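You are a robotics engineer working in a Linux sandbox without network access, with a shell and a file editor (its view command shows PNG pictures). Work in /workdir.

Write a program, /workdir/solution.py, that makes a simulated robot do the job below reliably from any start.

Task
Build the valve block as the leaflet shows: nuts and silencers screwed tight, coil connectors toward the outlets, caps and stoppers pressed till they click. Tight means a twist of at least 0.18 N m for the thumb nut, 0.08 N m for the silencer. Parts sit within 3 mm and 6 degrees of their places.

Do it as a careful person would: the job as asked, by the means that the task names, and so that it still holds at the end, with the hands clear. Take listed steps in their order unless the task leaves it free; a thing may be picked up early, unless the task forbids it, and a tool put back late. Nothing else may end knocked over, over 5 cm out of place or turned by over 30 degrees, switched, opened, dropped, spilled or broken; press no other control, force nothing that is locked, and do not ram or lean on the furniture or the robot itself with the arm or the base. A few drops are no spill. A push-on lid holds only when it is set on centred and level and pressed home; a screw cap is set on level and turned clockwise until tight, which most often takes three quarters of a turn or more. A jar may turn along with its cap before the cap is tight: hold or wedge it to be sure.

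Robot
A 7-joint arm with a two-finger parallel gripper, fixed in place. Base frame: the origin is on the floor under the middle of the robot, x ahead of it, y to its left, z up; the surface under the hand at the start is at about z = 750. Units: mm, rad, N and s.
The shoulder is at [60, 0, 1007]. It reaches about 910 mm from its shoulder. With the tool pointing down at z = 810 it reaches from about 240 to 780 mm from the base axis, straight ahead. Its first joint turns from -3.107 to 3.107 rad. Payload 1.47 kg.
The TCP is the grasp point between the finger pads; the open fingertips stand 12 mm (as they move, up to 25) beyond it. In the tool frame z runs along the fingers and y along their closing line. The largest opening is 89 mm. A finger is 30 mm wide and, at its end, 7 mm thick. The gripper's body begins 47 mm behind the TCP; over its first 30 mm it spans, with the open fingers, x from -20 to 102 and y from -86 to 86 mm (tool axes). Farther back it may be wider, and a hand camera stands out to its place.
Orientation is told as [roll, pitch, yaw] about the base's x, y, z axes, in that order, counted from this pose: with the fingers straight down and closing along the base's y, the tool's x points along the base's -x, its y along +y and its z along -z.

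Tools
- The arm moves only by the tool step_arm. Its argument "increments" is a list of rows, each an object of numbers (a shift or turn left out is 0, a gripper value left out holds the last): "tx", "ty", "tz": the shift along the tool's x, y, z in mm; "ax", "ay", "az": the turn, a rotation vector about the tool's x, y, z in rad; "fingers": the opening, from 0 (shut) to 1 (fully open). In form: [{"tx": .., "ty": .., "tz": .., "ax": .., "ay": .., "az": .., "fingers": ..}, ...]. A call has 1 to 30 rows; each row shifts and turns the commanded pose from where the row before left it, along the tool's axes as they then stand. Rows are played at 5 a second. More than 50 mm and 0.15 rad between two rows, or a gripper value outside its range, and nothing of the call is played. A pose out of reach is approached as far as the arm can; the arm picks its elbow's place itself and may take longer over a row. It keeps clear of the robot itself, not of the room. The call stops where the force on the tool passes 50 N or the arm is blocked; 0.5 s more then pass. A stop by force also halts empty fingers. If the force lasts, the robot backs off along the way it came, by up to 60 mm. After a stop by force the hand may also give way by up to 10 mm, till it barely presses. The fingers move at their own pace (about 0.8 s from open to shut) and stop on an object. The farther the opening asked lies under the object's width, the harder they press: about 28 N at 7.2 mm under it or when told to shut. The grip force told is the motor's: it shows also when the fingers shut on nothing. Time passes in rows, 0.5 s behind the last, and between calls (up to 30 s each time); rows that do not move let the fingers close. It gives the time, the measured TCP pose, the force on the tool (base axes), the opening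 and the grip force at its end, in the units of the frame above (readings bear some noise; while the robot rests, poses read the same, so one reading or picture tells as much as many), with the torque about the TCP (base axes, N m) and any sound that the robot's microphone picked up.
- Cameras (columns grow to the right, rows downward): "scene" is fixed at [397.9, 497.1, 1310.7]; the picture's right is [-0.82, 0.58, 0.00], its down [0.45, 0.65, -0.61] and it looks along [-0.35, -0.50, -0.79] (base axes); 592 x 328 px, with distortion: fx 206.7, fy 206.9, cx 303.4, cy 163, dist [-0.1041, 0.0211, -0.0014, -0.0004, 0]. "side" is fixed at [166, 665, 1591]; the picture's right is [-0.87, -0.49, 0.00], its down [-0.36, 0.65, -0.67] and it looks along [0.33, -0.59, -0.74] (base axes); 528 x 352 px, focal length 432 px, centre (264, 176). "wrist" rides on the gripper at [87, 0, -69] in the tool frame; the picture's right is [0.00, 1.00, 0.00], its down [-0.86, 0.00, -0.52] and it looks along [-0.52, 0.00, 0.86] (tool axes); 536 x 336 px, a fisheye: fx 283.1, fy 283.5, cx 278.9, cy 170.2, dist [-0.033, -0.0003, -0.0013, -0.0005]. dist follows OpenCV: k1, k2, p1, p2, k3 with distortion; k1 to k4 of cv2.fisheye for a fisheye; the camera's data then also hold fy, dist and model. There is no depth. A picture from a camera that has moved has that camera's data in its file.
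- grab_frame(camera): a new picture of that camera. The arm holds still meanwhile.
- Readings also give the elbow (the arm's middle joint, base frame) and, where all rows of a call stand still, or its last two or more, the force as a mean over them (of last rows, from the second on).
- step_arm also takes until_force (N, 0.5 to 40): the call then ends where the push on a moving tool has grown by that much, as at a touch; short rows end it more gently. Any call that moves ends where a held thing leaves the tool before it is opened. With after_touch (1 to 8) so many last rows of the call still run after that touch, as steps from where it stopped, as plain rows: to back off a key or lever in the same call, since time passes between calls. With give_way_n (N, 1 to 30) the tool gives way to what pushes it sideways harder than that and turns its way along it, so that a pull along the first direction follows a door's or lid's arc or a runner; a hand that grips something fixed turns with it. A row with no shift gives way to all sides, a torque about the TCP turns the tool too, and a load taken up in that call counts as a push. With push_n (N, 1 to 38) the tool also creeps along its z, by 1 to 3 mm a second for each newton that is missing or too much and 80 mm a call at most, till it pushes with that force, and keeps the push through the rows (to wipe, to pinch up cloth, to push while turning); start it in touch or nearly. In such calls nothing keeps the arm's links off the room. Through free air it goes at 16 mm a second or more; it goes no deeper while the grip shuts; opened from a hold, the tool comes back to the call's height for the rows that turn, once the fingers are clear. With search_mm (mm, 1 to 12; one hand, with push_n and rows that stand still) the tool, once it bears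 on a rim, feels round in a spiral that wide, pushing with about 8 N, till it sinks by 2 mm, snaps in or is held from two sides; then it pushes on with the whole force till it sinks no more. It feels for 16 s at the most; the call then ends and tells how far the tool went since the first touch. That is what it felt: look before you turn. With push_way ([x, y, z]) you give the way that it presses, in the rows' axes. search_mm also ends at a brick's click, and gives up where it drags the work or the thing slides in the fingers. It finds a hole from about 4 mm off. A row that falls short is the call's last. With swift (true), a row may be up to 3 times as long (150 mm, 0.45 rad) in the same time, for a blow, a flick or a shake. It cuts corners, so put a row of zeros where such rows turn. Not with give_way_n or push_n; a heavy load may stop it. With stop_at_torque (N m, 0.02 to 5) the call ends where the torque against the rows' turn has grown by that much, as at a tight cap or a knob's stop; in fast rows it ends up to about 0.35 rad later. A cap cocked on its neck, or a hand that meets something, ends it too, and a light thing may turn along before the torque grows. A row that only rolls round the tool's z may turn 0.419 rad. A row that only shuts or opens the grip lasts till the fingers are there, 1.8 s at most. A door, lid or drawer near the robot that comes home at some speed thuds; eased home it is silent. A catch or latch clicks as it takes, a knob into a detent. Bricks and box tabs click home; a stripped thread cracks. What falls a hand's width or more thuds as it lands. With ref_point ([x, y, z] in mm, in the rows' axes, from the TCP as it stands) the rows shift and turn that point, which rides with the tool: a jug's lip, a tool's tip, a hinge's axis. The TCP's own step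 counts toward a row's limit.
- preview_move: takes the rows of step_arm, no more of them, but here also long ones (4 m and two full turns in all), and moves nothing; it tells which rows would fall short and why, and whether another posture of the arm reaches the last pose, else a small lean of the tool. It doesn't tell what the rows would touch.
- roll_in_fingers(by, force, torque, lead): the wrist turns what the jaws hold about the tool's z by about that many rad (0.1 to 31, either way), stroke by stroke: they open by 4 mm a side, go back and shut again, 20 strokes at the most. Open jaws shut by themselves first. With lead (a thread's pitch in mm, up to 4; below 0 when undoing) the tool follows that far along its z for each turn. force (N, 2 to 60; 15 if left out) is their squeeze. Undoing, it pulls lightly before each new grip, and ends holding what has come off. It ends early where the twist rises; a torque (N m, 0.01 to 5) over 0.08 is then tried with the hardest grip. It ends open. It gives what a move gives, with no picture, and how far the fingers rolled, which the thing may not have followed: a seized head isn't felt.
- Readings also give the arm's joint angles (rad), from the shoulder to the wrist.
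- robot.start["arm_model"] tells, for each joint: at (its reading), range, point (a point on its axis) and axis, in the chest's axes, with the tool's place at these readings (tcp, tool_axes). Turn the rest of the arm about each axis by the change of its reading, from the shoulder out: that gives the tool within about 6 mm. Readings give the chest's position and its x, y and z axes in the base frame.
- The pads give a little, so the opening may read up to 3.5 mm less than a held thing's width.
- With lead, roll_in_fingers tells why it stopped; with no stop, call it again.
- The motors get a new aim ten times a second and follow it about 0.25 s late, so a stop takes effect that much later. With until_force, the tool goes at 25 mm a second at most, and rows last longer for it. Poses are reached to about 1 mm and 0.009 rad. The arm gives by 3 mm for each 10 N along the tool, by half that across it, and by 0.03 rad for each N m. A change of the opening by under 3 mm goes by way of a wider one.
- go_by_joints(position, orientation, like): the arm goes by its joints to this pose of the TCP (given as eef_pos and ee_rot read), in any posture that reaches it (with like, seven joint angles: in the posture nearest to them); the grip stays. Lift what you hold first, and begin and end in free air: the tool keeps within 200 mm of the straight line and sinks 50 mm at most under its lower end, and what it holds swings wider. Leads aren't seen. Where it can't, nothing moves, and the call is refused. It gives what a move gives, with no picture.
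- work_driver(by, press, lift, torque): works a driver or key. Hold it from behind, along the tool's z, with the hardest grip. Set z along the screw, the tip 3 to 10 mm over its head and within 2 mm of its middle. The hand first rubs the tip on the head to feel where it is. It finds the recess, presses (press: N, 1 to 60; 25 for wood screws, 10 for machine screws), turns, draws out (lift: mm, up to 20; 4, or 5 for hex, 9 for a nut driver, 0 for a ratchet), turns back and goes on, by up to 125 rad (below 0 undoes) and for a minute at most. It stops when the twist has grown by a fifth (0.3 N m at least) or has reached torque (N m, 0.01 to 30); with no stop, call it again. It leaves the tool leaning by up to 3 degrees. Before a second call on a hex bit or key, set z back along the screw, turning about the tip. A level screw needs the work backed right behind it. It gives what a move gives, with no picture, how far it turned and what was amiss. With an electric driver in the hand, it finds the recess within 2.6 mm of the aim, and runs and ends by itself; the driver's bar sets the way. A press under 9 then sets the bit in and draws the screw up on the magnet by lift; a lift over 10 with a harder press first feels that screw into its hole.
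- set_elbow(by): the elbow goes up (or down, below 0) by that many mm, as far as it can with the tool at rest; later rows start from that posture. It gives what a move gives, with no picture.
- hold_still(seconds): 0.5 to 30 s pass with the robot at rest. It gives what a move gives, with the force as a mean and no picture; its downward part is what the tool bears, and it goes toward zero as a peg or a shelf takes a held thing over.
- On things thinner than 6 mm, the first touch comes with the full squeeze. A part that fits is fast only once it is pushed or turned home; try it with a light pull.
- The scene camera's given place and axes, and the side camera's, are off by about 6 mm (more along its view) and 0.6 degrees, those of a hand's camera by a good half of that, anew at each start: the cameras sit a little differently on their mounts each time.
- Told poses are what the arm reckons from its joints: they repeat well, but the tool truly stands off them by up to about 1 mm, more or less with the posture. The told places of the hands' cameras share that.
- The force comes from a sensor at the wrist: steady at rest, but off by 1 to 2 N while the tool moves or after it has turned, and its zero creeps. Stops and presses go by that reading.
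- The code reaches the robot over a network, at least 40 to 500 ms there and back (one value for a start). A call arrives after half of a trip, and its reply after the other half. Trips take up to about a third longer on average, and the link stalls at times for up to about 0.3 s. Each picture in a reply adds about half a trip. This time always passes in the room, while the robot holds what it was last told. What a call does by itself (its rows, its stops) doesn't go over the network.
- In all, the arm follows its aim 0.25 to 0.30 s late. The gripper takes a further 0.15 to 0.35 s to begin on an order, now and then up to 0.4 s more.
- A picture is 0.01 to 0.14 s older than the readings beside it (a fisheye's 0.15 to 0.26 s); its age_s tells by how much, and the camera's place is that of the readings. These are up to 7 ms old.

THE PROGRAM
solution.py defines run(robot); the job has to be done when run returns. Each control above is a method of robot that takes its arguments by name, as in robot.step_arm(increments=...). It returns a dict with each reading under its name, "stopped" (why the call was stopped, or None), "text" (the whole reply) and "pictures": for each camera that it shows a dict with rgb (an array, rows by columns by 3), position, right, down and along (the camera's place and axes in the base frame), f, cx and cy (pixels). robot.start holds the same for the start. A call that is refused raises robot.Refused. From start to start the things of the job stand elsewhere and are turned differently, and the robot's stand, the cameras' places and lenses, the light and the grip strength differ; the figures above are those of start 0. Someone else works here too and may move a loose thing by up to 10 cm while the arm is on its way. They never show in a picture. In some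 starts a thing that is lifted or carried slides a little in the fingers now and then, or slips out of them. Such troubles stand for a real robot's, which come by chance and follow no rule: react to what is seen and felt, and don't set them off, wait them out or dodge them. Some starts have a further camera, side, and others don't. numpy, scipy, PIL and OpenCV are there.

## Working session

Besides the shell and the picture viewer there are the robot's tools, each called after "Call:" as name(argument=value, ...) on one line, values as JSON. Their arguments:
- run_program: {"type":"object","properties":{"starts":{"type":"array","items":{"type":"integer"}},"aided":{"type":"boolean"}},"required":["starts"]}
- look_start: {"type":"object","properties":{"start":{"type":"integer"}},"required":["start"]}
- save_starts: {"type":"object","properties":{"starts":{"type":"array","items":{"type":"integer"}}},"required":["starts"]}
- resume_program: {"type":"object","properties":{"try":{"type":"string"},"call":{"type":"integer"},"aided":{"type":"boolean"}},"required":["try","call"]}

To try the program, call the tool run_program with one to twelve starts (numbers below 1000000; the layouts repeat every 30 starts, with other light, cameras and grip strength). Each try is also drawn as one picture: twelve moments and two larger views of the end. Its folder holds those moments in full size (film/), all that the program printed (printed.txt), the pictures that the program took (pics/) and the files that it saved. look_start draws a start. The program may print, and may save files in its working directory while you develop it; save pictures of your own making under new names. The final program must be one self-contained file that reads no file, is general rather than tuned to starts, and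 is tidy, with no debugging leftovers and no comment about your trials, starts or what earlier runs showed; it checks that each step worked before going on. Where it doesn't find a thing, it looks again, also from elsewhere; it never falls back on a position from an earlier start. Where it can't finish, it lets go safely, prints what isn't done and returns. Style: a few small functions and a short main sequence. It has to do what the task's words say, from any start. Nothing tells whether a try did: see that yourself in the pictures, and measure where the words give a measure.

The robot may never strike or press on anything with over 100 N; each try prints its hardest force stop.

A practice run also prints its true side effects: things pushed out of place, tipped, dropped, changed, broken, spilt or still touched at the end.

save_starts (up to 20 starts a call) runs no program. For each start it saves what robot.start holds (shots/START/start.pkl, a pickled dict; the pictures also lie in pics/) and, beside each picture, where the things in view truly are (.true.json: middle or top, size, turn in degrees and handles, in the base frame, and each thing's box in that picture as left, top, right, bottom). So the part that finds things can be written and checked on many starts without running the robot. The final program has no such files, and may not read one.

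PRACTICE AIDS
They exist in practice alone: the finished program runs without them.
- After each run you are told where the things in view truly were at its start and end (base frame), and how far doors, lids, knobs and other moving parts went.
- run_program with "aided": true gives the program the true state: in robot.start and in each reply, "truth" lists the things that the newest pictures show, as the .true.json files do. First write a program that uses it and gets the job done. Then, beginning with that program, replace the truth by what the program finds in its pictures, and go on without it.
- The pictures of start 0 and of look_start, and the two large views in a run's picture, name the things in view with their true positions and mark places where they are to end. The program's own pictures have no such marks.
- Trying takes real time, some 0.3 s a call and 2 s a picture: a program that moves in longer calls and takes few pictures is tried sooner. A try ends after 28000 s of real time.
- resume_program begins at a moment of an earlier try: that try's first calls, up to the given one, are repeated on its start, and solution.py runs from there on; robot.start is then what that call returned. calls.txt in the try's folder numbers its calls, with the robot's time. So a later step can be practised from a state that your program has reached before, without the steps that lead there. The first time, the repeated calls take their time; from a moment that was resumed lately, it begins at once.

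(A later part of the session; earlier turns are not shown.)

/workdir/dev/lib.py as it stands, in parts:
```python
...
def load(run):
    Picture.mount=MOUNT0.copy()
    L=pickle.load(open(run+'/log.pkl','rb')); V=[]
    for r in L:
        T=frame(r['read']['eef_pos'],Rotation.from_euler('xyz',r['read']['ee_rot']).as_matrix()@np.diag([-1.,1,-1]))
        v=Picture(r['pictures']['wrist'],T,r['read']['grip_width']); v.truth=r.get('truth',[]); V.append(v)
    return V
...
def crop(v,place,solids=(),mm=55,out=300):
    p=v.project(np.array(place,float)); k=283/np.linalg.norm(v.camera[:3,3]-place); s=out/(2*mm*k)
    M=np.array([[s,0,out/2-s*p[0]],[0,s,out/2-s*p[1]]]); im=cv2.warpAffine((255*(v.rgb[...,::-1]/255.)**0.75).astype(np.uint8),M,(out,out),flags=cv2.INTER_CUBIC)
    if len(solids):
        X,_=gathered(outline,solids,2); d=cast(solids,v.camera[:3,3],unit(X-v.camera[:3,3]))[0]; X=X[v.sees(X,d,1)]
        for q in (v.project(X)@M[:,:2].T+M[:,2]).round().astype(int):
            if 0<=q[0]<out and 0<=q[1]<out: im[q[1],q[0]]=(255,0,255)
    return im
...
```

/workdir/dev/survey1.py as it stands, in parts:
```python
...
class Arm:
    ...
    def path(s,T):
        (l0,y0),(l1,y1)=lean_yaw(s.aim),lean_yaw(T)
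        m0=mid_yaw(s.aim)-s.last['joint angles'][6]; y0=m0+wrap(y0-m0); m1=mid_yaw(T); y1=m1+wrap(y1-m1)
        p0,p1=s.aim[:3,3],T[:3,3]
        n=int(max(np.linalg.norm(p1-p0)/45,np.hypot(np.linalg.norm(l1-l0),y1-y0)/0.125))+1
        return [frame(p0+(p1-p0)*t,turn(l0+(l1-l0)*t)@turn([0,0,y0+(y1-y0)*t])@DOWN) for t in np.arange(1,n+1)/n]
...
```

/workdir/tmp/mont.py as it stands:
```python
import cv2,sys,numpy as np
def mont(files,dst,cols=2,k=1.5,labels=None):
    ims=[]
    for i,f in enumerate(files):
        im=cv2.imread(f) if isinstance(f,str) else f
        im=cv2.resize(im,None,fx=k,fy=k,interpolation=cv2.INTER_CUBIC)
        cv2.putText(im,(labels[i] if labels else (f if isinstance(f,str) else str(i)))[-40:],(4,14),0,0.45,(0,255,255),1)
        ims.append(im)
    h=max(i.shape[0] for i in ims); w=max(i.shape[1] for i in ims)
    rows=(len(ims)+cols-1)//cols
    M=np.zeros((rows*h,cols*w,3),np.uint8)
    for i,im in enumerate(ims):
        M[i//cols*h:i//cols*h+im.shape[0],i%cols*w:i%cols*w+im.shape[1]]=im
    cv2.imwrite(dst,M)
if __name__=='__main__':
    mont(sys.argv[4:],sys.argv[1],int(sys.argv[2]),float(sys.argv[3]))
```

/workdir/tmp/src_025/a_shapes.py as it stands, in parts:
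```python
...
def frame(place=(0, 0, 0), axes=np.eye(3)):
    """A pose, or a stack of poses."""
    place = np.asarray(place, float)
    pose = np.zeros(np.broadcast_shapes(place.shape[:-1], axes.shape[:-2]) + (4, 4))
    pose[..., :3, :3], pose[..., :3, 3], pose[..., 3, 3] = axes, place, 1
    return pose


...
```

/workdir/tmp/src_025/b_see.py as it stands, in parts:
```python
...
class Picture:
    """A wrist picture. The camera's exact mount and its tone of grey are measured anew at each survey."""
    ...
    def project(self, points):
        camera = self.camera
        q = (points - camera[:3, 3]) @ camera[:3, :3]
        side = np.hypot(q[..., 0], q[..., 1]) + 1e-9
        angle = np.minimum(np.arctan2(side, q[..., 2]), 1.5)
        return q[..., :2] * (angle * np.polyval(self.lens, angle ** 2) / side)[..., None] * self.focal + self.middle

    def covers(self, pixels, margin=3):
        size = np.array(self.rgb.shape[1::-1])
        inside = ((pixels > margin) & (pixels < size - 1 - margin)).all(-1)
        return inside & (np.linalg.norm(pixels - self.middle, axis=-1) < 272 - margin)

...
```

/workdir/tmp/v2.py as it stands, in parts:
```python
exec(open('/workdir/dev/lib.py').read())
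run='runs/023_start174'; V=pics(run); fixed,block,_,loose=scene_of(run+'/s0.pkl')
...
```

```bash
cd /workdir && cat src/d_arm.py src/e_scene.py
```

```text
# ---------------------------------------------------------------- the arm

DOWN = np.diag([-1.0, 1.0, -1.0])
SHOULDER = np.array([60.0, 0.0, 1007.0])
FULL_OPENING = 88.8


def hand_axes(yaw, pitch=0.0):
    """Tool axes; a pitch above 0 lifts the camera's side."""
    return turn([0, 0, yaw]) @ turn([0, pitch, 0]) @ DOWN


def bearing(places):
    return np.arctan2(places[..., 1], places[..., 0] - SHOULDER[0])


def wrist(poses):
    return poses[..., :3, 3] - 247 * poses[..., :3, 2]


def twist(poses):
    """The tool's turn about the vertical, apart from its lean."""
    axes = poses[..., :3, :3] @ DOWN
    return np.arctan2(axes[..., 1, 0] - axes[..., 0, 1], axes[..., 0, 0] + axes[..., 1, 1])


def winding(poses):
    """About the angle that the last joint takes."""
    return wrap(bearing(wrist(poses)) - twist(poses) - np.pi)


def stretch(poses):
    """The span of upper arm and forearm that a pose needs; they are 649 mm long together."""
    way = SHOULDER - wrist(poses)
    along = (way * poses[..., :3, 2]).sum(-1)
    return np.hypot(along, np.sqrt((way * way).sum(-1) - along ** 2) - 76)


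def strain(poses):
    """What it costs to use a pose: nothing in the middle of the arm's range, infinity beyond it."""
    span, wound = stretch(poses), abs(winding(poses))
    radius = np.linalg.norm((wrist(poses) - SHOULDER)[..., :2], axis=-1)
    cost = 0.4 * np.maximum(span - 615, 0) + 12 * np.maximum(wound - 2.4, 0) + 0.1 * np.maximum(330 - radius, 0)
    return np.where((span < 644) & (wound < 2.97) & (radius > 240) & (poses[..., 2, 2] < -0.45), cost, np.inf)


def drawn_in(poses, limit):
    """Poses moved toward the robot till they need no more than that stretch."""
    for _ in range(4):
        inward = unit((SHOULDER - wrist(poses)) * [1, 1, 0])
        poses = frame(inward * np.maximum(stretch(poses) - limit, 0)[..., None]) @ poses
    return poses


def effort(start, poses):
    """About how many rows the way to each pose takes."""
    turned = bearing(wrist(poses)) - winding(poses) - bearing(wrist(start)) + winding(start)
    leaned = np.linalg.norm(poses[..., :3, 2] - start[:3, 2], axis=-1)
    return np.maximum(apart(start, poses) / 45, np.hypot(turned, leaned) / 0.14)


@cache
def hand_points(opening):
    """Points on the fingers, and on the rest of the hand, in the tool frame."""
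    solids = hand_solids(opening)
    body = np.concatenate([gathered(outline, solids[4:], 14)[0], gathered(skin, solids[4:], 16)[0]])
    corners = [put(s.pose, grid(*[(-1, 1)] * 3).reshape(-1, 3) * s.half) for s in solids[:4]]
    return np.float32(np.concatenate([gathered(outline, solids[:4], 7)[0], *corners])), np.float32(body)


def room(poses, points, relief, margin):
    """How high the lowest of the points stands over the relief, for each pose."""
    placed = put(np.float32(poses), points)
    return (placed[..., 2] - relief.under(placed, margin)).min(-1)


class Arm:
    """The robot, with the pose that it was last told to take (aim) and the one that it reads (pose)."""

    def __init__(self, robot):
        self.robot, self.clicked = robot, False
        self.note(robot.start)
        self.aim = self.pose

    def ask(self, control, **arguments):
        try:
            return getattr(self.robot, control)(**arguments)
        except self.robot.Refused as refusal:
            raise Trouble(f"the robot refused: {refusal}") from None

    def note(self, reading):
        self.reading, self.opening = reading, reading["grip_width"]
        self.clicked |= any(sound in str(reading.get("heard")) for sound in ("snap", "click"))
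        self.pose = frame(reading["eef_pos"], Rotation.from_euler("xyz", reading["ee_rot"]).as_matrix() @ DOWN)
        trace(self, reading)  #DEV

    def rows(self, path):
        steps = np.linalg.inv([self.aim, *path[:-1]]) @ np.array(path)
        values = np.c_[steps[:, :3, 3], Rotation.from_matrix(steps[:, :3, :3]).as_rotvec()]
        return [dict(zip(("tx", "ty", "tz", "ax", "ay", "az"), row)) for row in values.tolist()]

    def follow(self, poses, stride=48, opening=None, **options):
        """Plays straight lines through the poses; tells whether it came to their end."""
        path = [self.aim]
        for pose in poses:
            start = path[-1]
            count = int(max(apart(start, pose) / stride, angle_between(start, pose) / 0.147)) + 1
            path += list(between(start, pose, np.arange(1, count + 1)[:, None] / count))
        rows = self.rows(path[1:])
        if opening is not None:
            rows[0]["fingers"] = opening / FULL_OPENING
        for first in range(0, len(rows), 30):
            self.note(self.ask("step_arm", increments=rows[first:first + 30], **options))
            done = not self.reading["stopped"] and not any(key.startswith("out of reach") for key in self.reading)
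            if not done:
                break
        arrived = done and apart(path[-1], self.pose) < 2 and angle_between(path[-1], self.pose) < 0.015
        self.aim = between(path[-1], self.pose, 0.35) if arrived else self.pose
        return done

    def shift(self, way, stride=48, **options):
        return self.follow([frame(way) @ self.aim], stride, **options)

    def feel(self, way, force=3.5, stride=2.5):
        """Moves gently and tells whether it touched something."""
        return not self.shift(way, stride, until_force=force)

    def leave_to(self, control, **arguments):
        """Lets a control move the arm in its own way, and tells why it stopped."""
        self.note(self.ask(control, **arguments))
        self.aim = self.pose
        return self.reading["stopped"] or ""

    def grip(self, opening):
        self.note(self.ask("step_arm", increments=[{"fingers": float(opening / FULL_OPENING)}]))

    def picture(self):
        shot = self.ask("grab_frame", camera="wrist")
        keep(self, shot)  #DEV
        return Picture(shot["pictures"]["wrist"], self.pose, self.opening)

    def route(self, goal, relief, body):
        """Poses up to a goal that keep the body's points above the relief and the wrist in its range."""
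        ends, wound = np.array([self.aim, goal]), self.reading["joint angles"][6]
        windings = np.array([wound + wrap(winding(self.aim) - wound), winding(goal)])
        yaws = bearing(wrist(ends)) - windings - np.pi
        leans = Rotation.from_matrix(ends[:, :3, :3] @ DOWN @ turn(np.outer(-yaws, UP))).as_rotvec()
        length, angle = apart(*ends), np.hypot(yaws[1] - yaws[0], np.linalg.norm(leans[1] - leans[0]))
        shares = np.linspace([1, 0], [0, 1], int(max(length / 40, angle / 0.135)) + 2)
        poses = frame(shares @ ends[:, :3, 3], turn(shares @ leans) @ turn(np.outer(shares @ yaws, UP)) @ DOWN)
        lowest = put(poses, body)[..., 2].min(-1)
        clear = np.minimum(room(poses, body, relief, 20) - 12, lowest - TABLE - (75 if length > 100 else 0))
        needed, index = poses[:, 2, 3] + np.maximum(-clear, 0), np.arange(len(poses))
        poses[:, 2, 3] = (needed - 20 * np.maximum(abs(index[:, None] - index) - 1, 0)).max(1)
        poses = drawn_in(poses, 643)
        return [poses[0]] * bool(clear[0] < 0) + list(poses) + [poses[-1], goal, goal]

    def in_reach(self, path):
        verdict = self.ask("preview_move", increments=self.rows(path[::-(len(path) // 30 + 1)][::-1]))
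        if "every row is in reach" not in verdict: log('preview', len(path), verdict.get('text', str(verdict))[:300].replace('\n', ' '), path[-1][:3, 3], stretch(path[-1]), winding(path[-1]))  #DEV
        return "every row is in reach" in verdict

    def straighten(self, goal, relief, body):
        """Rises over everything, then goes by its joints toward a goal, so that the elbow is on top again."""
        log('straighten', np.round(self.reading["joint angles"], 1))  #DEV
        high = overhead(bearing(wrist(self.aim)), 0.8 * self.reading["joint angles"][6])
        if not any(self.follow(self.route(high, relief, body)) for _ in range(3)):
            raise Trouble("the arm cannot rise")
        way, wound = float(bearing(wrist(goal))), float(winding(goal))
        high = overhead(way, wound)
        self.leave_to("go_by_joints", position=high[:3, 3].tolist(), orientation=[0, 0, float(twist(high))],
                      like=[way, 0, 0, 1.6, 0, 1.6, wound])

    def travel(self, goal, solids, load=(), opening=None, then=()):
        """Goes to a pose over everything, if it and the poses that are to follow are in reach."""
        relief = Relief(solids, (550, 0), (550, 900), 5)
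        body = np.concatenate([*hand_points(round(max(self.opening, opening or 0))), np.reshape(load, (-1, 3))])
        path = self.route(goal, relief, body)
        swivel = abs(self.reading["joint angles"][0] - bearing(wrist(self.pose)))
        if swivel > (2.0 if len(load) else 0.8) or not self.in_reach([*path, *then]):
            self.straighten(goal, relief, body)
            path = self.route(goal, relief, body)
            if not self.in_reach([*path, *then]):
                raise Trouble("a pose is out of reach")
        if apart(path[0], self.aim) > 5 and opening is not None:
            self.follow(path[:1])
        if not self.follow(path, opening=opening):
            raise Trouble("the arm was held up on its way")


def overhead(way, wound):
    """An upright pose high above the table, of that bearing and that winding."""
    return frame(SHOULDER + [460 * np.cos(way), 460 * np.sin(way), 20], hand_axes(way - wound - np.pi))


def viewpoint(place, yaw, pitch, distance, aside=0.0):
    """The tool's pose that shows a place above the fingers; drawn back toward the robot if that is too far."""
    axes, ahead = hand_axes(yaw, pitch), Picture.mount[:3, 3] + [-0.41 * distance, aside, 0.91 * distance]
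    return drawn_in(frame(place - axes @ ahead, axes), 622)


# ---------------------------------------------------------------- what stands where

Slot = namedtuple("Slot", "kind pose entry inside")  # heights over the seat: on the rim, and surely past the rim


def slots(block, coils):
    """Where each part belongs, in the leaflet's order."""
    steps = [(CARTRIDGE, BORES, 16, 18, 8), (PLATE, [np.mean(BORES, 0)], 10, 46, 8), (NUT, STUDS, 18, 11, 9),
             (SILENCER, EXHAUSTS, 12.5, 6, 4.8), (STOPPER, TEST_PORTS, 3, 14, 9)]
    steps += [(kind, [bore], 25, 40, 8) for kind, bore in zip(coils, BORES)] + [(CAP, BORES, 48, 9, 6)]
    return [Slot(kind, block @ level(*at, z), *heights) for kind, places, z, *heights in steps for at in places]


def over(part, slot):
    return part.kind is slot.kind and np.linalg.norm((part.pose - slot.pose)[:2, 3]) < 8


def lodged(pose, slot):
    """Whether a part in that pose is past the rim of a slot."""
    return apart(pose, slot.pose) < slot.inside + 1


def sits(part, slot):
    """Whether a part is in its place, as far as the camera can tell."""
    near = part is not None and apart(part.pose, slot.pose) < 4.5
    return near and (part.kind.round or angle_between(part.pose, slot.pose) < 0.065)


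class Scene:
    """What is known of the table, kept up to date through the arm's camera."""

    def __init__(self, arm):
        self.arm, self.fixed, self.loose, self.fitted = arm, list(GROUND), [], []
        self.block = self.tray = self.coils = None

    def solids(self, but=None):
        return self.fixed + solids_of(p for p in self.loose + self.fitted if p is not but)

    def tour(self, middle, shift=0.0):
        """Pictures of the whole table: two of the block, a far row and a near row."""
        row, pictures = np.array([-370, -125, 125, 370]) + shift, []
        stops = [(0, -20, -4.7, 0.15, 260)] + [(125 - abs(shift), y, -np.pi, 0.4, 265) for y in row]
        stops += [(0, 20, -1.57, 0.15, 260)] + [(-20 - abs(shift), y, -0.5, 0.15, 290) for y in row[::-1]]
        for x, y, yaw, pitch, distance in stops:
            place = np.array([middle[0] + x, middle[1] + y, TABLE + 20])
            with suppress(Trouble):
                self.arm.travel(viewpoint(place, bearing(place) + yaw, pitch, distance), self.solids(), opening=0)
                pictures.append(self.arm.picture())
        return pictures

    def survey(self, shift):
        """Finds the fixtures, the plate and the parts, reads the leaflet and returns the slots."""
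        self.fixed, self.loose, Picture.mount = list(GROUND), [], MOUNT
        self.arm.travel(frame([580, 0, 1080], hand_axes(np.pi, 0.3)), GROUND, opening=0)
        pictures = [self.arm.picture()]
        rough = find_rectangle(is_grey(redness(pictures, TABLE + 32)), (91, 286), TABLE + 32)[0]
        pictures += self.tour(rough[:3, 3], shift)
        self.block = find_block(pictures)
        ahead, aside, _ = np.moveaxis(put(np.linalg.inv(self.block), PLAN), -1, 0)
        grey = is_grey(redness(pictures, TABLE + 20)) & (ahead < 260) & (abs(aside) < 500)
        rack = find_slab(pictures, grey & (aside > 150), RACK)
        self.tray = find_slab(pictures, grey & (aside < -150), TRAY)
        leaflet = find_leaflet(pictures, is_grey(redness(pictures, TABLE + 4)) & (ahead > 150) & (abs(aside) < 380))
        self.loose = [find_plate(pictures)]
        self.fixed += moved(BLOCK, self.block) + moved(RACK, rack) + moved(TRAY, self.tray)
        self.fixed += moved(LEAFLET, leaflet) + moved(REST, self.loose[0].pose)
        self.update(pictures, self.block[:3, 3] + [25, 0, 0], (270, 560))
        panel = drawn_coils(leaflet).mean(0) + 10 * leaflet[:3, 2]
        self.coils = read_coils(self.look(panel, 1) + pictures, leaflet)
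        dump(self, 's0')  #DEV
        log('parts', {k.name: sum(p.kind is k for p in self.loose) for k in KINDS})  #DEV
        return slots(self.block, self.coils)

    def viewpoints(self, place, but, distances):
        """Poses from which to look at a place, the way that each looks, and what each costs."""
        poses = np.array([viewpoint(place, bearing(place) + yaw, pitch, distance, aside)
                          for yaw in spread(np.pi, 0.5) for pitch in (-0.15, 0.1, 0.4)
                          for distance in distances for aside in (-75, 0, 75)])
        cameras, body = poses @ Picture.mount, np.concatenate(hand_points(round(self.arm.opening)))
        eyes = cameras[:, None, :3, 3]
        rays, seen = place + 8 * np.r_[np.eye(3), -np.eye(3)[:2]] - eyes, ((place - eyes) @ cameras[:, :3, :3])[:, 0]
        blocked = (cast(self.solids(but), eyes, unit(rays))[0] < np.linalg.norm(rays, axis=-1) - 5).mean(1)
        cost = strain(poses) + 60 * blocked + 0.12 * np.linalg.norm(seen, axis=1)
        cost += 200 * np.maximum(abs(seen[:, 1] / seen[:, 2] + 0.15) - 0.2, 0)
        cost[room(poses, body, Relief(self.solids(), place, 450, 5), 20) < 12] = np.inf
        return poses, unit(place - eyes[:, 0]), cost

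    def look(self, place, count, earlier=(), but=None, distances=(185, 215, 260)):
        """New pictures of a place, from clear and differing directions, after the earlier ones."""
        (poses, ways, cost), pictures = self.viewpoints(place, but, distances), list(earlier)
        for _ in range(count + 4):
            alike = sum(np.maximum(1 - np.linalg.norm(ways - unit(place - p.camera[:3, 3]), axis=1) / 0.7, 0)
                        for p in pictures)
            choice = np.argmin(cost + effort(self.arm.aim, poses) + 60 * alike)
            if len(pictures) == len(earlier) + count or cost[choice] == np.inf:
                break
            cost[choice] = np.inf
            with suppress(Trouble):
                self.arm.travel(poses[choice], self.solids())
                pictures.append(self.arm.picture())
        if not pictures:
            raise Trouble("the camera cannot be brought to a place")
        return pictures

    def update(self, pictures, middle, reach):
        """Drops the loose parts in an area that the pictures no longer show, and adds those that are new."""
        for part in list(self.loose):
            if part.kind is not PLATE and (abs(part.pose[:2, 3] - middle[:2]) < reach).all():
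                score, most = Finder(pictures, part.pose[:3, 3], self.solids(part), 45).rate(part.kind, part.pose)
                if score < 0.25 * most - 60:
                    log('gone', part.kind.name, part.pose[:3, 3], score, most)  #DEV
                    self.forget(part)
        if all(part.kind is not PLATE for part in self.loose + self.fitted):
            with suppress(Trouble):
                self.loose.append(find_plate(pictures))
        for part in discover(pictures, self.solids(), middle, reach):
            self.loose.append(top_toward(part, (part.pose - self.tray)[:3, 3]))

    def forget(self, part):
        self.loose = [other for other in self.loose if other is not part]

    def scan(self, place):
        """Looks round a place where something was lost or moved."""
        self.update(self.look(place, 4, distances=(300, 340)), place, 150)

    def scan_table(self):
        middle = self.block[:3, 3]
        self.update(self.tour(middle, RNG.uniform(-60, 60)), middle + [25, 0, 0], (290, 640))

    def refit(self, part, pictures):
        """Replaces a loose part by what the pictures show of it, if they still do."""
        self.forget(part)
        if part.kind is PLATE:
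            again = find_plate(pictures)
        else:
            finder = Finder(pictures, part.pose[:3, 3], self.solids())
            fits = [finder.settle(part.kind, poses) for poses in (part.pose[None], finder.guess(part.kind)[0])]
            again = top_toward(max(fits, key=lambda fit: fit.score), part.pose[:3, 2])
        log('refit', part.kind.name, again.pose[:3, 3], 'moved', again.pose[:3, 3] - part.pose[:3, 3], 'st', again.stance, 'q', again.quality, truly(again.pose[:3, 3]))  #DEV
        if again.quality < 0.22:
            raise Trouble(f"a {part.kind.name} is no longer where it was")
        self.loose.append(again)
        return again

    def shown_at(self, slot, pictures):
        """The part that the pictures show in or on a slot, if any."""
        if slot.kind is PLATE:
            pose, quality = fit_edges(pictures, PLATE.solids, slot.pose, LEVEL + [3], (8, 5, 3, 2))
        else:
            others = [part for part in self.loose + self.fitted if not over(part, slot)]
            finder = Finder(pictures, slot.pose[:3, 3], self.fixed + solids_of(others), solid_ground=False)
            pose, quality = finder.seated(slot.kind, slot.pose)
        log('SITS?', slot.kind.name, (pose - slot.pose)[:3, 3], 'turn', 0 if slot.kind.round else np.degrees(angle_between(pose, slot.pose)), 'q', quality, truly(slot.pose[:3, 3]))  #DEV
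        return Part(slot.kind, pose, 0, 0, quality) if quality > (0.45 if slot.kind is PLATE else 0.1) else None

    def inspect(self, slot):
        """Looks at a slot from close by, twice if in doubt, and notes the part that is there as loose."""
        self.loose, self.fitted = ([p for p in parts if not over(p, slot)] for parts in (self.loose, self.fitted))
        likely, pictures = Part(slot.kind, slot.pose), [self.arm.picture()]
        self.loose.append(likely)
        try:
            for _ in range(2):
                pictures = self.look(slot.pose[:3, 3], 2, pictures, but=likely)
                part = self.shown_at(slot, pictures)
                if sits(part, slot):
                    break
        finally:
            self.forget(likely)
        self.loose += [part] if part else []
        return part

    def accept(self, part, slot):
        self.forget(part)
        self.fitted.append(Part(slot.kind, slot.pose))
```

```bash
cd /workdir && ls runs/026_start211 && wc -l runs/026_start211/calls.txt && cat runs/026_start211/printed.txt | head -40 && awk '$0 ~ /./' runs/026_start211/calls.txt | sed -n '1,5p'; cat dev/lib.py
```

```text
calls.txt
film
film.png
pics
printed.txt
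solution.py
677 runs/026_start211/calls.txt
Not done, because the hand cannot get to a silencer. Left to fit: silencer, stopper, stopper, blue coil, black coil, blue coil, black coil, cap, cap, cap, cap.
1 3.2 s step_arm
2 5.8 s go_by_joints
3 5.9 s preview_move
4 6.9 s step_arm
5 8.9 s step_arm
import glob,pickle,time,sys,os,json
os.environ['OMP_NUM_THREADS']='1'; os.environ['OPENBLAS_NUM_THREADS']='1'
sys.path+=['/workdir/tmp']
for f in sorted(glob.glob('/workdir/src/[a-y]_*.py')): exec(compile(open(f).read(),f,'exec'))
from mont import mont
np.set_printoptions(precision=2,suppress=True,linewidth=170)
MOUNT0=Picture.mount.copy()
def load(run):
    Picture.mount=MOUNT0.copy()
    L=pickle.load(open(run+'/log.pkl','rb')); V=[]
    for r in L:
        T=frame(r['read']['eef_pos'],Rotation.from_euler('xyz',r['read']['ee_rot']).as_matrix()@np.diag([-1.,1,-1]))
        v=Picture(r['pictures']['wrist'],T,r['read']['grip_width']); v.truth=r.get('truth',[]); V.append(v)
    return V
def draw(v,solids,k=2,col=(0,255,255),im=None,step=3):
    if im is None: im=cv2.resize((255*(v.rgb[...,::-1]/255.)**0.75).astype(np.uint8),None,fx=k,fy=k,interpolation=cv2.INTER_CUBIC)
    X,_=gathered(outline,solids,step); X=X[:30000]; d=cast(solids,v.camera[:3,3],unit(X-v.camera[:3,3]))[0]; X=X[v.sees(X,d,1)]
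    for p in ((v.project(X)+.5)*k-.5).round().astype(int):
        if 0<=p[0]<im.shape[1] and 0<=p[1]<im.shape[0]: im[p[1],p[0]]=col
    return im
VERB=False
def log(*a):
    if VERB: print(*a)
NAME={'valve cartridge':'cartridge','solenoid coil':'coil','coil cap':'cap','test port stopper':'stopper','thumb nut':'thumb nut','silencer':'silencer'}
def compare(parts,truth):
    out=[]
    for t in truth:
        if t['name'] not in NAME: continue
        c=np.array(t['centre']); P=[p for p in parts if NAME[t['name']] in p.kind.name]
        cen=lambda p: p.pose[:3,3]-(6*p.pose[:3,0] if not p.kind.round else 0)
        p=min(P,key=lambda p:np.linalg.norm(cen(p)-c),default=None)
        if p is None or np.linalg.norm(cen(p)-c)>15: out.append((t,None,None,None)); continue
        tilt=np.degrees(np.arccos(np.clip(p.pose[2,2],-1,1))); dt=tilt-t['tilt']
        if not p.kind.round: dt=min(dt,180-tilt-t['tilt'],key=abs)
        dy=np.degrees(wrap(yaw_of(p.pose)-np.radians(t['yaw']+90))) if not p.kind.round and t['tilt']<2 else 0
        out.append((t,p,cen(p)-c,(dt,dy)))
    return out
def scene_of(f):
    d=pickle.load(open(f,'rb')); K={k.name:k for k in KINDS+[PLATE]}
    loose=[Part(K[p[0]],*p[1:]) for p in d['loose']]
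    return [Solid(*s) for s in d['fixed']],d['block'],d.get('plate'),loose
def desc(t): return f"{np.degrees(np.arccos(min(1,-t[2,2]))):.0f}{'up' if t[2,0]>0.01 else 'dn'} r{np.degrees(np.arcsin(t[2,1])):.0f}"
def pics(run):
    f=open(run+'/pics.pkl','rb'); V=[]
    while True:
        try: r=pickle.load(f)
        except EOFError: break
        T=frame(r['read']['eef_pos'],Rotation.from_euler('xyz',r['read']['ee_rot']).as_matrix()@DOWN)
        v=Picture(r['pictures']['wrist'],T,r['read']['grip_width']); v.truth=r['truth'] or []; v.clock=r['read']['clock']; V.append(v); Picture.mount,Picture.grey=r['mount'],r['grey']
    return V
def crop(v,place,solids=(),mm=55,out=300):
    p=v.project(np.array(place,float)); k=283/np.linalg.norm(v.camera[:3,3]-place); s=out/(2*mm*k)
    M=np.array([[s,0,out/2-s*p[0]],[0,s,out/2-s*p[1]]]); im=cv2.warpAffine((255*(v.rgb[...,::-1]/255.)**0.75).astype(np.uint8),M,(out,out),flags=cv2.INTER_CUBIC)
    if len(solids):
        X,_=gathered(outline,solids,2); d=cast(solids,v.camera[:3,3],unit(X-v.camera[:3,3]))[0]; X=X[v.sees(X,d,1)]
        for q in (v.project(X)@M[:,:2].T+M[:,2]).round().astype(int):
            if 0<=q[0]<out and 0<=q[1]<out: im[q[1],q[0]]=(255,0,255)
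    return im
def trace(*a): pass
```

```bash
cd /workdir && awk '$2>600 && $2<960' runs/026_start211/calls.txt | awk '{printf "%s:%s:%s ", $1,$2,$4} END{print ""}' | sed 's/step_arm/S/g; s/preview_move/p/g; s/grab_frame/G/g' | fold -w 200; ls runs/026_start211/pics | wc -l; ls runs/026_start211/pics | tail -8; cat runs/026_start211/pics/$(ls runs/026_start211/pics | grep json | tail -1)
```

```text
223:626.4:roll_in_fingers 224:638.0:roll_in_fingers 225:639.5:S 226:640.7:S 227:640.8:G 228:641.1:p 229:643.3:S 230:643.4:G 231:643.6:p 232:645.8:S 233:645.9:G 234:646.5:p 235:648.7:S 236:648.8:G 237:
649.0:p 238:651.4:S 239:651.5:G 240:652.2:p 241:654.7:S 242:654.8:G 243:657.3:S 244:658.8:S 245:660.0:S 246:660.1:p 247:663.2:S 248:664.4:S 249:664.5:G 250:664.8:p 251:667.0:S 252:667.1:G 253:667.3:p 
254:669.5:S 255:669.6:G 256:670.2:p 257:674.6:S 258:674.7:G 259:674.9:p 260:677.1:S 261:677.2:G 262:677.8:p 263:680.0:S 264:680.1:G 265:680.3:p 266:683.9:S 267:684.0:G 268:684.2:p 269:687.8:S 270:688.
0:G 271:688.1:p 272:691.8:S 273:691.9:G 274:693.2:p 275:695.6:S 276:695.8:G 277:696.0:p 278:698.4:S 279:698.5:G 280:698.7:p 281:703.1:S 282:703.2:G 283:703.4:p 284:705.6:S 285:705.8:G 286:713.9:G 287:
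714.2:p 288:716.5:S 289:716.6:G 290:716.8:p 291:720.6:S 292:720.7:G 293:721.3:p 294:723.7:S 295:723.8:G 296:724.0:p 297:727.0:S 298:727.1:G 299:727.9:p 300:730.3:S 301:730.4:G 302:730.6:p 303:733.0:S 
304:733.1:G 305:735.2:S 306:738.1:go_by_joints 307:738.4:p 308:740.6:S 309:740.7:G 310:741.0:p 311:747.7:S 312:748.9:S 313:749.0:G 314:750.3:p 315:752.5:S 316:752.6:G 317:752.8:p 318:755.8:S 319:755.9
:G 320:756.1:p 321:758.8:S 322:758.9:G 323:759.1:p 324:764.9:S 325:765.0:G 326:772.2:G 327:772.5:p 328:774.7:S 329:774.8:G 330:775.1:p 331:778.1:S 332:778.2:G 333:778.7:p 334:781.3:S 335:781.4:G 336:7
84.1:S 337:788.1:go_by_joints 338:788.2:p 339:790.7:S 340:790.8:G 341:791.5:p 342:793.7:S 343:793.8:G 344:794.0:p 345:797.0:S 346:797.1:G 347:797.3:p 348:800.0:S 349:800.1:G 350:800.3:p 351:805.5:S 35
2:805.6:G 353:806.6:p 354:809.5:S 355:809.6:G 356:809.8:p 357:812.4:S 358:812.5:G 359:813.2:p 360:815.3:S 361:815.4:G 362:817.7:S 363:819.1:S 364:820.4:S 365:820.5:p 366:823.7:S 367:827.5:S 368:896.3:
roll_in_fingers 369:907.8:roll_in_fingers 370:908.6:S 371:909.8:S 372:909.9:G 373:910.2:p 374:912.4:S 375:912.5:G 376:912.7:p 377:914.9:S 378:915.0:G 379:915.5:p 380:917.7:S 381:917.8:G 382:918.0:p 38
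3:921.0:S 384:921.1:G 385:921.3:p 386:924.0:S 387:924.1:G 388:924.2:p 389:928.1:S 390:928.3:G 391:934.6:p 392:937.0:S 393:937.1:G 394:937.3:p 395:939.7:S 396:939.8:G 397:940.0:p 398:942.5:S 399:942.6:
G 400:942.7:p 401:948.6:S 402:948.7:G 403:949.8:p 404:952.0:S 405:952.1:G 406:952.3:p 407:955.3:S 408:955.4:G 409:955.6:p 410:958.2:S 411:958.3:G 412:958.5:p 
392
717_wrist.json
717_wrist.png
720_wrist.json
720_wrist.png
723_wrist.json
723_wrist.png
726_wrist.json
726_wrist.png
{"position": [533.5, -255.3, 916.0], "right": [-0.5247, -0.8513, -0.0008], "down": [-0.6569, 0.4042, 0.6364], "along": [-0.5414, 0.3344, -0.7714], "f": 283.1, "cx": 278.9, "cy": 170.2, "fy": 283.5, "dist": [-0.033, -0.0003, -0.0013, -0.0005], "model": "fisheye", "age_s": 0.248}
```

```bash
cd /workdir && cat src/b_see.py | sed -n 1,110p; ls dev; cat dev/build.py
```

```text
# ---------------------------------------------------------------- pictures

def pick(image, x, y, outside=0):
    """The image's values at those columns and rows."""
    x, y = np.atleast_2d(np.float32(x), np.float32(y))
    return cv2.remap(image, x, y, cv2.INTER_LINEAR, borderValue=outside)


def blur(image, sigma):
    return cv2.GaussianBlur(image, (0, 0), sigma)


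MOUNT = frame([86.8, 0, -70], turn([-0.4255, -0.4263, 1.529]))  # the wrist camera in the tool frame, roughly


class Picture:
    """A wrist picture. The camera's exact mount and its tone of grey are measured anew at each survey."""
    mount, grey = MOUNT, np.zeros(3)

    def __init__(self, shot, tool, opening):
        self.rgb, self.tool, self.opening = shot["rgb"], tool, opening
        self.focal, self.middle = np.array([shot["f"], shot["fy"]]), np.array([shot["cx"], shot["cy"]])
        self.lens = np.r_[shot["dist"][3::-1], 1]

    @property
    def camera(self):
        return self.tool @ Picture.mount

    def project(self, points):
        camera = self.camera
        q = (points - camera[:3, 3]) @ camera[:3, :3]
        side = np.hypot(q[..., 0], q[..., 1]) + 1e-9
        angle = np.minimum(np.arctan2(side, q[..., 2]), 1.5)
        return q[..., :2] * (angle * np.polyval(self.lens, angle ** 2) / side)[..., None] * self.focal + self.middle

    def covers(self, pixels, margin=3):
        size = np.array(self.rgb.shape[1::-1])
        inside = ((pixels > margin) & (pixels < size - 1 - margin)).all(-1)
        return inside & (np.linalg.norm(pixels - self.middle, axis=-1) < 272 - margin)

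    def look(self, points, solids):
        """Colours along the rays to those points, and the depth and paint of what is known there."""
        eye, pixels = self.camera[:3, 3], self.project(points)
        fingers = moved(hand_solids(self.opening)[:9], self.tool)
        depth, paint = cast(solids + fingers, eye, unit(points - eye))
        depth[~self.covers(pixels)] = 0
        colours = pick(np.float32(self.rgb), pixels[..., 0], pixels[..., 1])
        return colours, depth, paint

    def sees(self, points, depth, slack=2):
        return depth > np.linalg.norm(points - self.camera[:3, 3], axis=-1) - slack


def tones(colours):
    """Log red over green, log blue over green, and log brightness."""
    red, green, blue = np.moveaxis(np.log(colours + 4), -1, 0)
    return np.stack([red - green, blue - green, (red + green + blue) / 3], -1)


# Each paint, relative to the fixtures' grey: a line of hues from ... to, its width, a range of brightness.
PAINTS = {
    MAT: ((-0.37, -0.20), (-0.24, -0.15), 0.01, (-1.3, 0.2)),
    GREY: ((0.0, 0.0), (0.0, 0.01), 0.01, (-0.35, 0.6)),
    RED: ((0.8, -0.14), (1.4, -0.14), 0.05, (-2.5, 0.3)),
    BLUE: ((-0.8, 0.66), (-0.35, 0.52), 0.05, (-2.0, 0.3)),
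    BLACK: ((0.0, 0.0), (-0.08, -0.04), 0.01, (-4.0, -0.55)),
    YELLOW: ((0.18, -0.9), (0.24, -1.6), 0.02, (-1.2, 0.3)),
    GREEN: ((-0.6, -0.43), (-1.05, -0.65), 0.02, (-1.5, 0.2)),
    TAN: ((0.25, -0.42), (0.32, -0.58), 0.02, (-1.3, 0.2)),
    BRASS: ((0.19, -0.58), (0.14, -0.85), 0.05, (-1.8, 0.4)),
    STEEL: ((0.0, 0.0), (-0.16, -0.12), 0.04, (-4.0, 1.0)),
    HOLE: ((0.0, 0.0), (0.0, 0.01), 9.0, (-5.0, -1.45)),
    WHITE: ((0.0, -0.03), (0.0, -0.09), 0.01, (-0.5, 0.7)),
    ANY: ((0.0, 0.0), (0.0, 0.01), 9.0, (-9.0, 9.0)),
}


def unlike(tone, paint):
    """How far tones are from a paint."""
    start, end, width, (dark, bright) = PAINTS[paint]
    line, hue = np.float32(end) - np.float32(start), tone[..., :2] - np.float32(start)
    hue = hue - np.clip(hue @ line / (line @ line), 0, 1)[..., None] * line
    off_hue = np.maximum(np.hypot(hue[..., 0], hue[..., 1]) - width, 0)
    return np.hypot(off_hue, 0.4 * (tone[..., 2] - np.clip(tone[..., 2], dark, bright)))


def evidence(colours, known):
    """A function that tells, from -1 to 1, where a paint explains the colours better than the known paints."""
    tone = tones(colours) - np.float32(Picture.grey)
    rival = np.full(known.shape, 0.35, np.float32)
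    for paint in np.unique(known):
        near = cv2.dilate(np.uint8(known == paint), np.ones((3, 3))) > 0
        rival[near] = np.minimum(rival[near], unlike(tone[near], paint))

    @cache
    def for_paint(paint):
        miss = unlike(tone, paint)
        return (rival - miss) / (rival + miss + 0.1)
    return for_paint


# ---------------------------------------------------------------- finding the fixtures

CELL = 4
PLAN = grid(np.arange(280, 960, CELL), np.arange(-800, 800, CELL), [0])[:, :, 0]


def redness(pictures, z):
base0.py
base1.py
build.py
geo.py
hooks.py
lib.py
m_survey.py
survey0.py
survey1.py
v.sh
import sys,glob
final=len(sys.argv)>1 and sys.argv[1]=='final'
files=sorted(glob.glob('/workdir/src/[a-z]_*.py'))
s=''.join(open(f).read() for f in files)
if final: s=''.join(l for l in s.splitlines(True) if '#DEV' not in l)
else:
    s=s.replace('from collections import namedtuple','import os\nos.environ["OPENBLAS_NUM_THREADS"]="1"\nfrom collections import namedtuple',1)
    s+='\n\n'+open('/workdir/dev/hooks.py').read()
    if len(sys.argv)>1: s+='\n'+open(sys.argv[1]).read()
compile(s,'solution.py','exec'); open('/workdir/solution.py','w').write(s); print(len(s.splitlines()),'lines')
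```

```bash
cd /workdir && ls runs/026_start211/pics | grep png | tr '\n' ' ' | sed 's/_wrist.png//g' | fold -w 200; cat dev/hooks.py
```

```text
000_scene.png 000_side.png 000 007 011 014 018 021 025 028 032 035 039 042 046 050 053 057 070 074 077 081 084 087 099 102 105 109 112 116 126 130 133 136 140 143 156 159 162 174 177 180 183 187 190 2
01 204 208 211 214 217 233 236 239 242 245 248 263 266 269 272 275 278 286 289 292 295 298 301 304 307 310 314 317 320 323 324 327 330 333 336 339 343 348 352 355 358 361 364 365 369 372 375 380 383 3
86 389 392 395 398 402 414 417 420 423 426 429 432 435 438 441 445 448 451 454 457 460 463 466 470 473 479 482 485 488 491 494 498 501 504 507 510 516 519 522 525 528 531 534 537 542 545 548 553 556 5
59 562 565 570 573 576 580 583 586 589 593 598 601 604 607 610 613 616 619 624 627 631 635 638 641 644 647 652 655 658 661 664 667 670 674 677 680 683 686 689 692 695 698 703 706 709 714 717 720 723 7
26 import pickle, time, os
np.set_printoptions(precision=2, suppress=True, linewidth=200, legacy='1.25')
LOG = open('log.txt', 'w', buffering=1)
PICS = open('pics.pkl', 'wb')
STATE = {'clock': 0, 'n': 0, 'truth': None, 'aided': False}
SKIP={'stopped','text','clock','eef_pos','ee_rot','ft_force','ft_torque','grip_width','grip_force','joint angles','elbow',"joints allow a turn about the tool's z of",'chest position','chest axes','truth','pictures','arm_model'}
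def log(*a): print(f"[{STATE['clock']:.0f}]", *[round(float(x), 3) if isinstance(x, (float, np.floating)) else x for x in a], file=LOG)
def trace(arm, r):
    STATE['clock'] = r['clock']
    print('   .', r['eef_pos'], r['ee_rot'], 'F', r['ft_force'], 'Tz', r['ft_torque'][2], 'w', r['grip_width'], r['grip_force'], 'J', np.round(r['joint angles'], 1), (r['stopped'] or '')[:50], {k: v for k, v in r.items() if k not in SKIP and not k.startswith(('stopped in', 'mean'))} or '', file=LOG)
def keep(arm, shot):
    STATE['truth'] = shot.get('truth'); STATE['n'] += 1; STATE['aided'] = 'truth' in shot
    pickle.dump(dict(pictures=shot['pictures'], truth=shot.get('truth', []), read={k: arm.reading[k] for k in ('eef_pos', 'ee_rot', 'grip_width', 'clock')}, mount=Picture.mount, grey=Picture.grey), PICS); PICS.flush()
    print('   . picture', STATE['n'] - 1, file=LOG)
def truly(place):
    if not STATE['truth']: return ''
    t = min(STATE['truth'], key=lambda t: np.linalg.norm(np.array(t['centre']) - place))
    return f"TRUE {t['name'][-9:]} {t['centre']} y{t['yaw']} t{t['tilt']}" if np.linalg.norm(np.array(t['centre']) - place) < 30 else 'TRUE none'
def dump(scene, name):
    pickle.dump(dict(fixed=[tuple(s) for s in scene.fixed], block=scene.block, coils=[k.name for k in scene.coils or []], mount=Picture.mount, grey=Picture.grey,
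        loose=[(p.kind.name, *p[1:]) for p in scene.loose], fitted=[(p.kind.name, *p[1:]) for p in scene.fitted]), open(name + '.pkl', 'wb'))
def restore(scene, f):
    d = pickle.load(open(f, 'rb')); K = {k.name: k for k in KINDS + [PLATE]}
    scene.fixed = [Solid(*s) for s in d['fixed']]; scene.block = d['block']; scene.coils = [K[n] for n in d['coils']]
    Picture.mount, Picture.grey = d['mount'], d['grey']
    scene.loose = [Part(K[p[0]], *p[1:]) for p in d['loose']]; scene.fitted = [Part(K[p[0]], *p[1:]) for p in d['fitted']]
def note_hold(b):
    if not STATE['aided']: return
    picture = b.arm.picture(); at = b.held_pose()[:3, 3]
    if STATE['truth']: t = min(STATE['truth'], key=lambda t: np.linalg.norm(np.array(t['centre']) - at)); log('hold', b.kind.name, 'true off', np.array(t['centre']) - at, 'tilt', t['tilt'])
```

```bash
cd /workdir && cat > tmp/fp.py <<'E'
exec(open('/workdir/dev/lib.py').read())
def fpics(run, lo=0, hi=10**9):
    V=[]
    for f in sorted(glob.glob(run+'/pics/*_wrist.json')):
        n=int(os.path.basename(f).split('_')[0])
        if not lo<=n<=hi: continue
        d=json.load(open(f)); d['rgb']=cv2.imread(f.replace('.json','.png'))[...,::-1]
        cam=frame(d['position'],np.array([d['right'],d['down'],d['along']]).T)
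        v=Picture(d,cam@np.linalg.inv(Picture.mount),0); v.n=n; V.append(v)
    return V
E
cat > tmp/x.py <<'E'
exec(open('/workdir/tmp/fp.py').read())
V=fpics('runs/026_start211',263,330)
P=[522,-155,760]
ims=[]
for v in V:
    if v.covers(v.project(np.array(P,float)),30):
        im=crop(v,P,(),60,300); cv2.putText(im,str(v.n),(3,15),0,0.5,(0,255,255)); ims.append(im)
ims=ims[:15]
while len(ims)%5: ims.append(ims[0]*0)
cv2.imwrite('tmp/m211.png',np.vstack([np.hstack(ims[i:i+5]) for i in range(0,len(ims),5)]))
E
python3 tmp/x.py
```

```text
(no output)
```

View /workdir/tmp/m211.png

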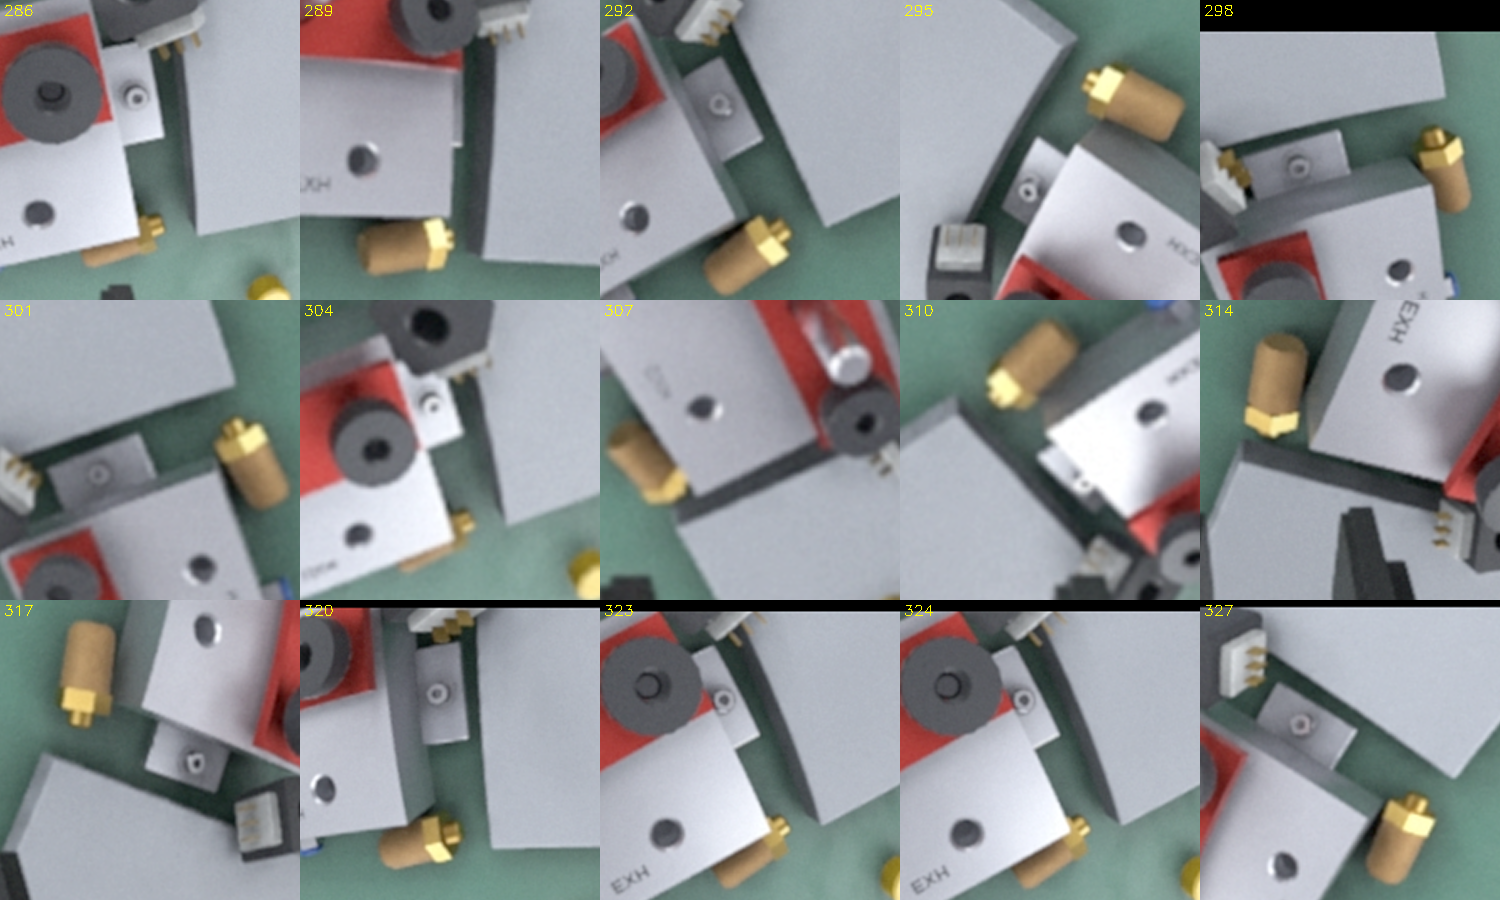

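```bash
cd /workdir && ls runs | sed 's/_start.*//' | uniq -c | tr '\n' ';'; echo; grep -c "cannot get to" runs/*/log.txt | grep -v ':0'; ls runs/*/stuck*.pkl | sed 's/stuck.*//' | uniq -c; echo; for b in 018 019 020 021 022 023; do echo $b $(cat runs/${b}_*/log.txt 2>/dev/null | grep -c "do not hold"); done
```

```text
      1 002;      1 004;      1 005;      1 006;      1 007;      1 008;      4 009;      2 010;      1 011;     12 012;      1 013;     12 014;      2 015;      8 016;     12 017;      1 018;     12 019;      1 020;      1 021;      1 022;     10 023;      2 024;      2 025;     12 026;
runs/016_start26/log.txt:1
runs/017_start136/log.txt:1
      1 runs/017_start136/

018 0
019 15
020 0
021 0
022 0
023 13
```

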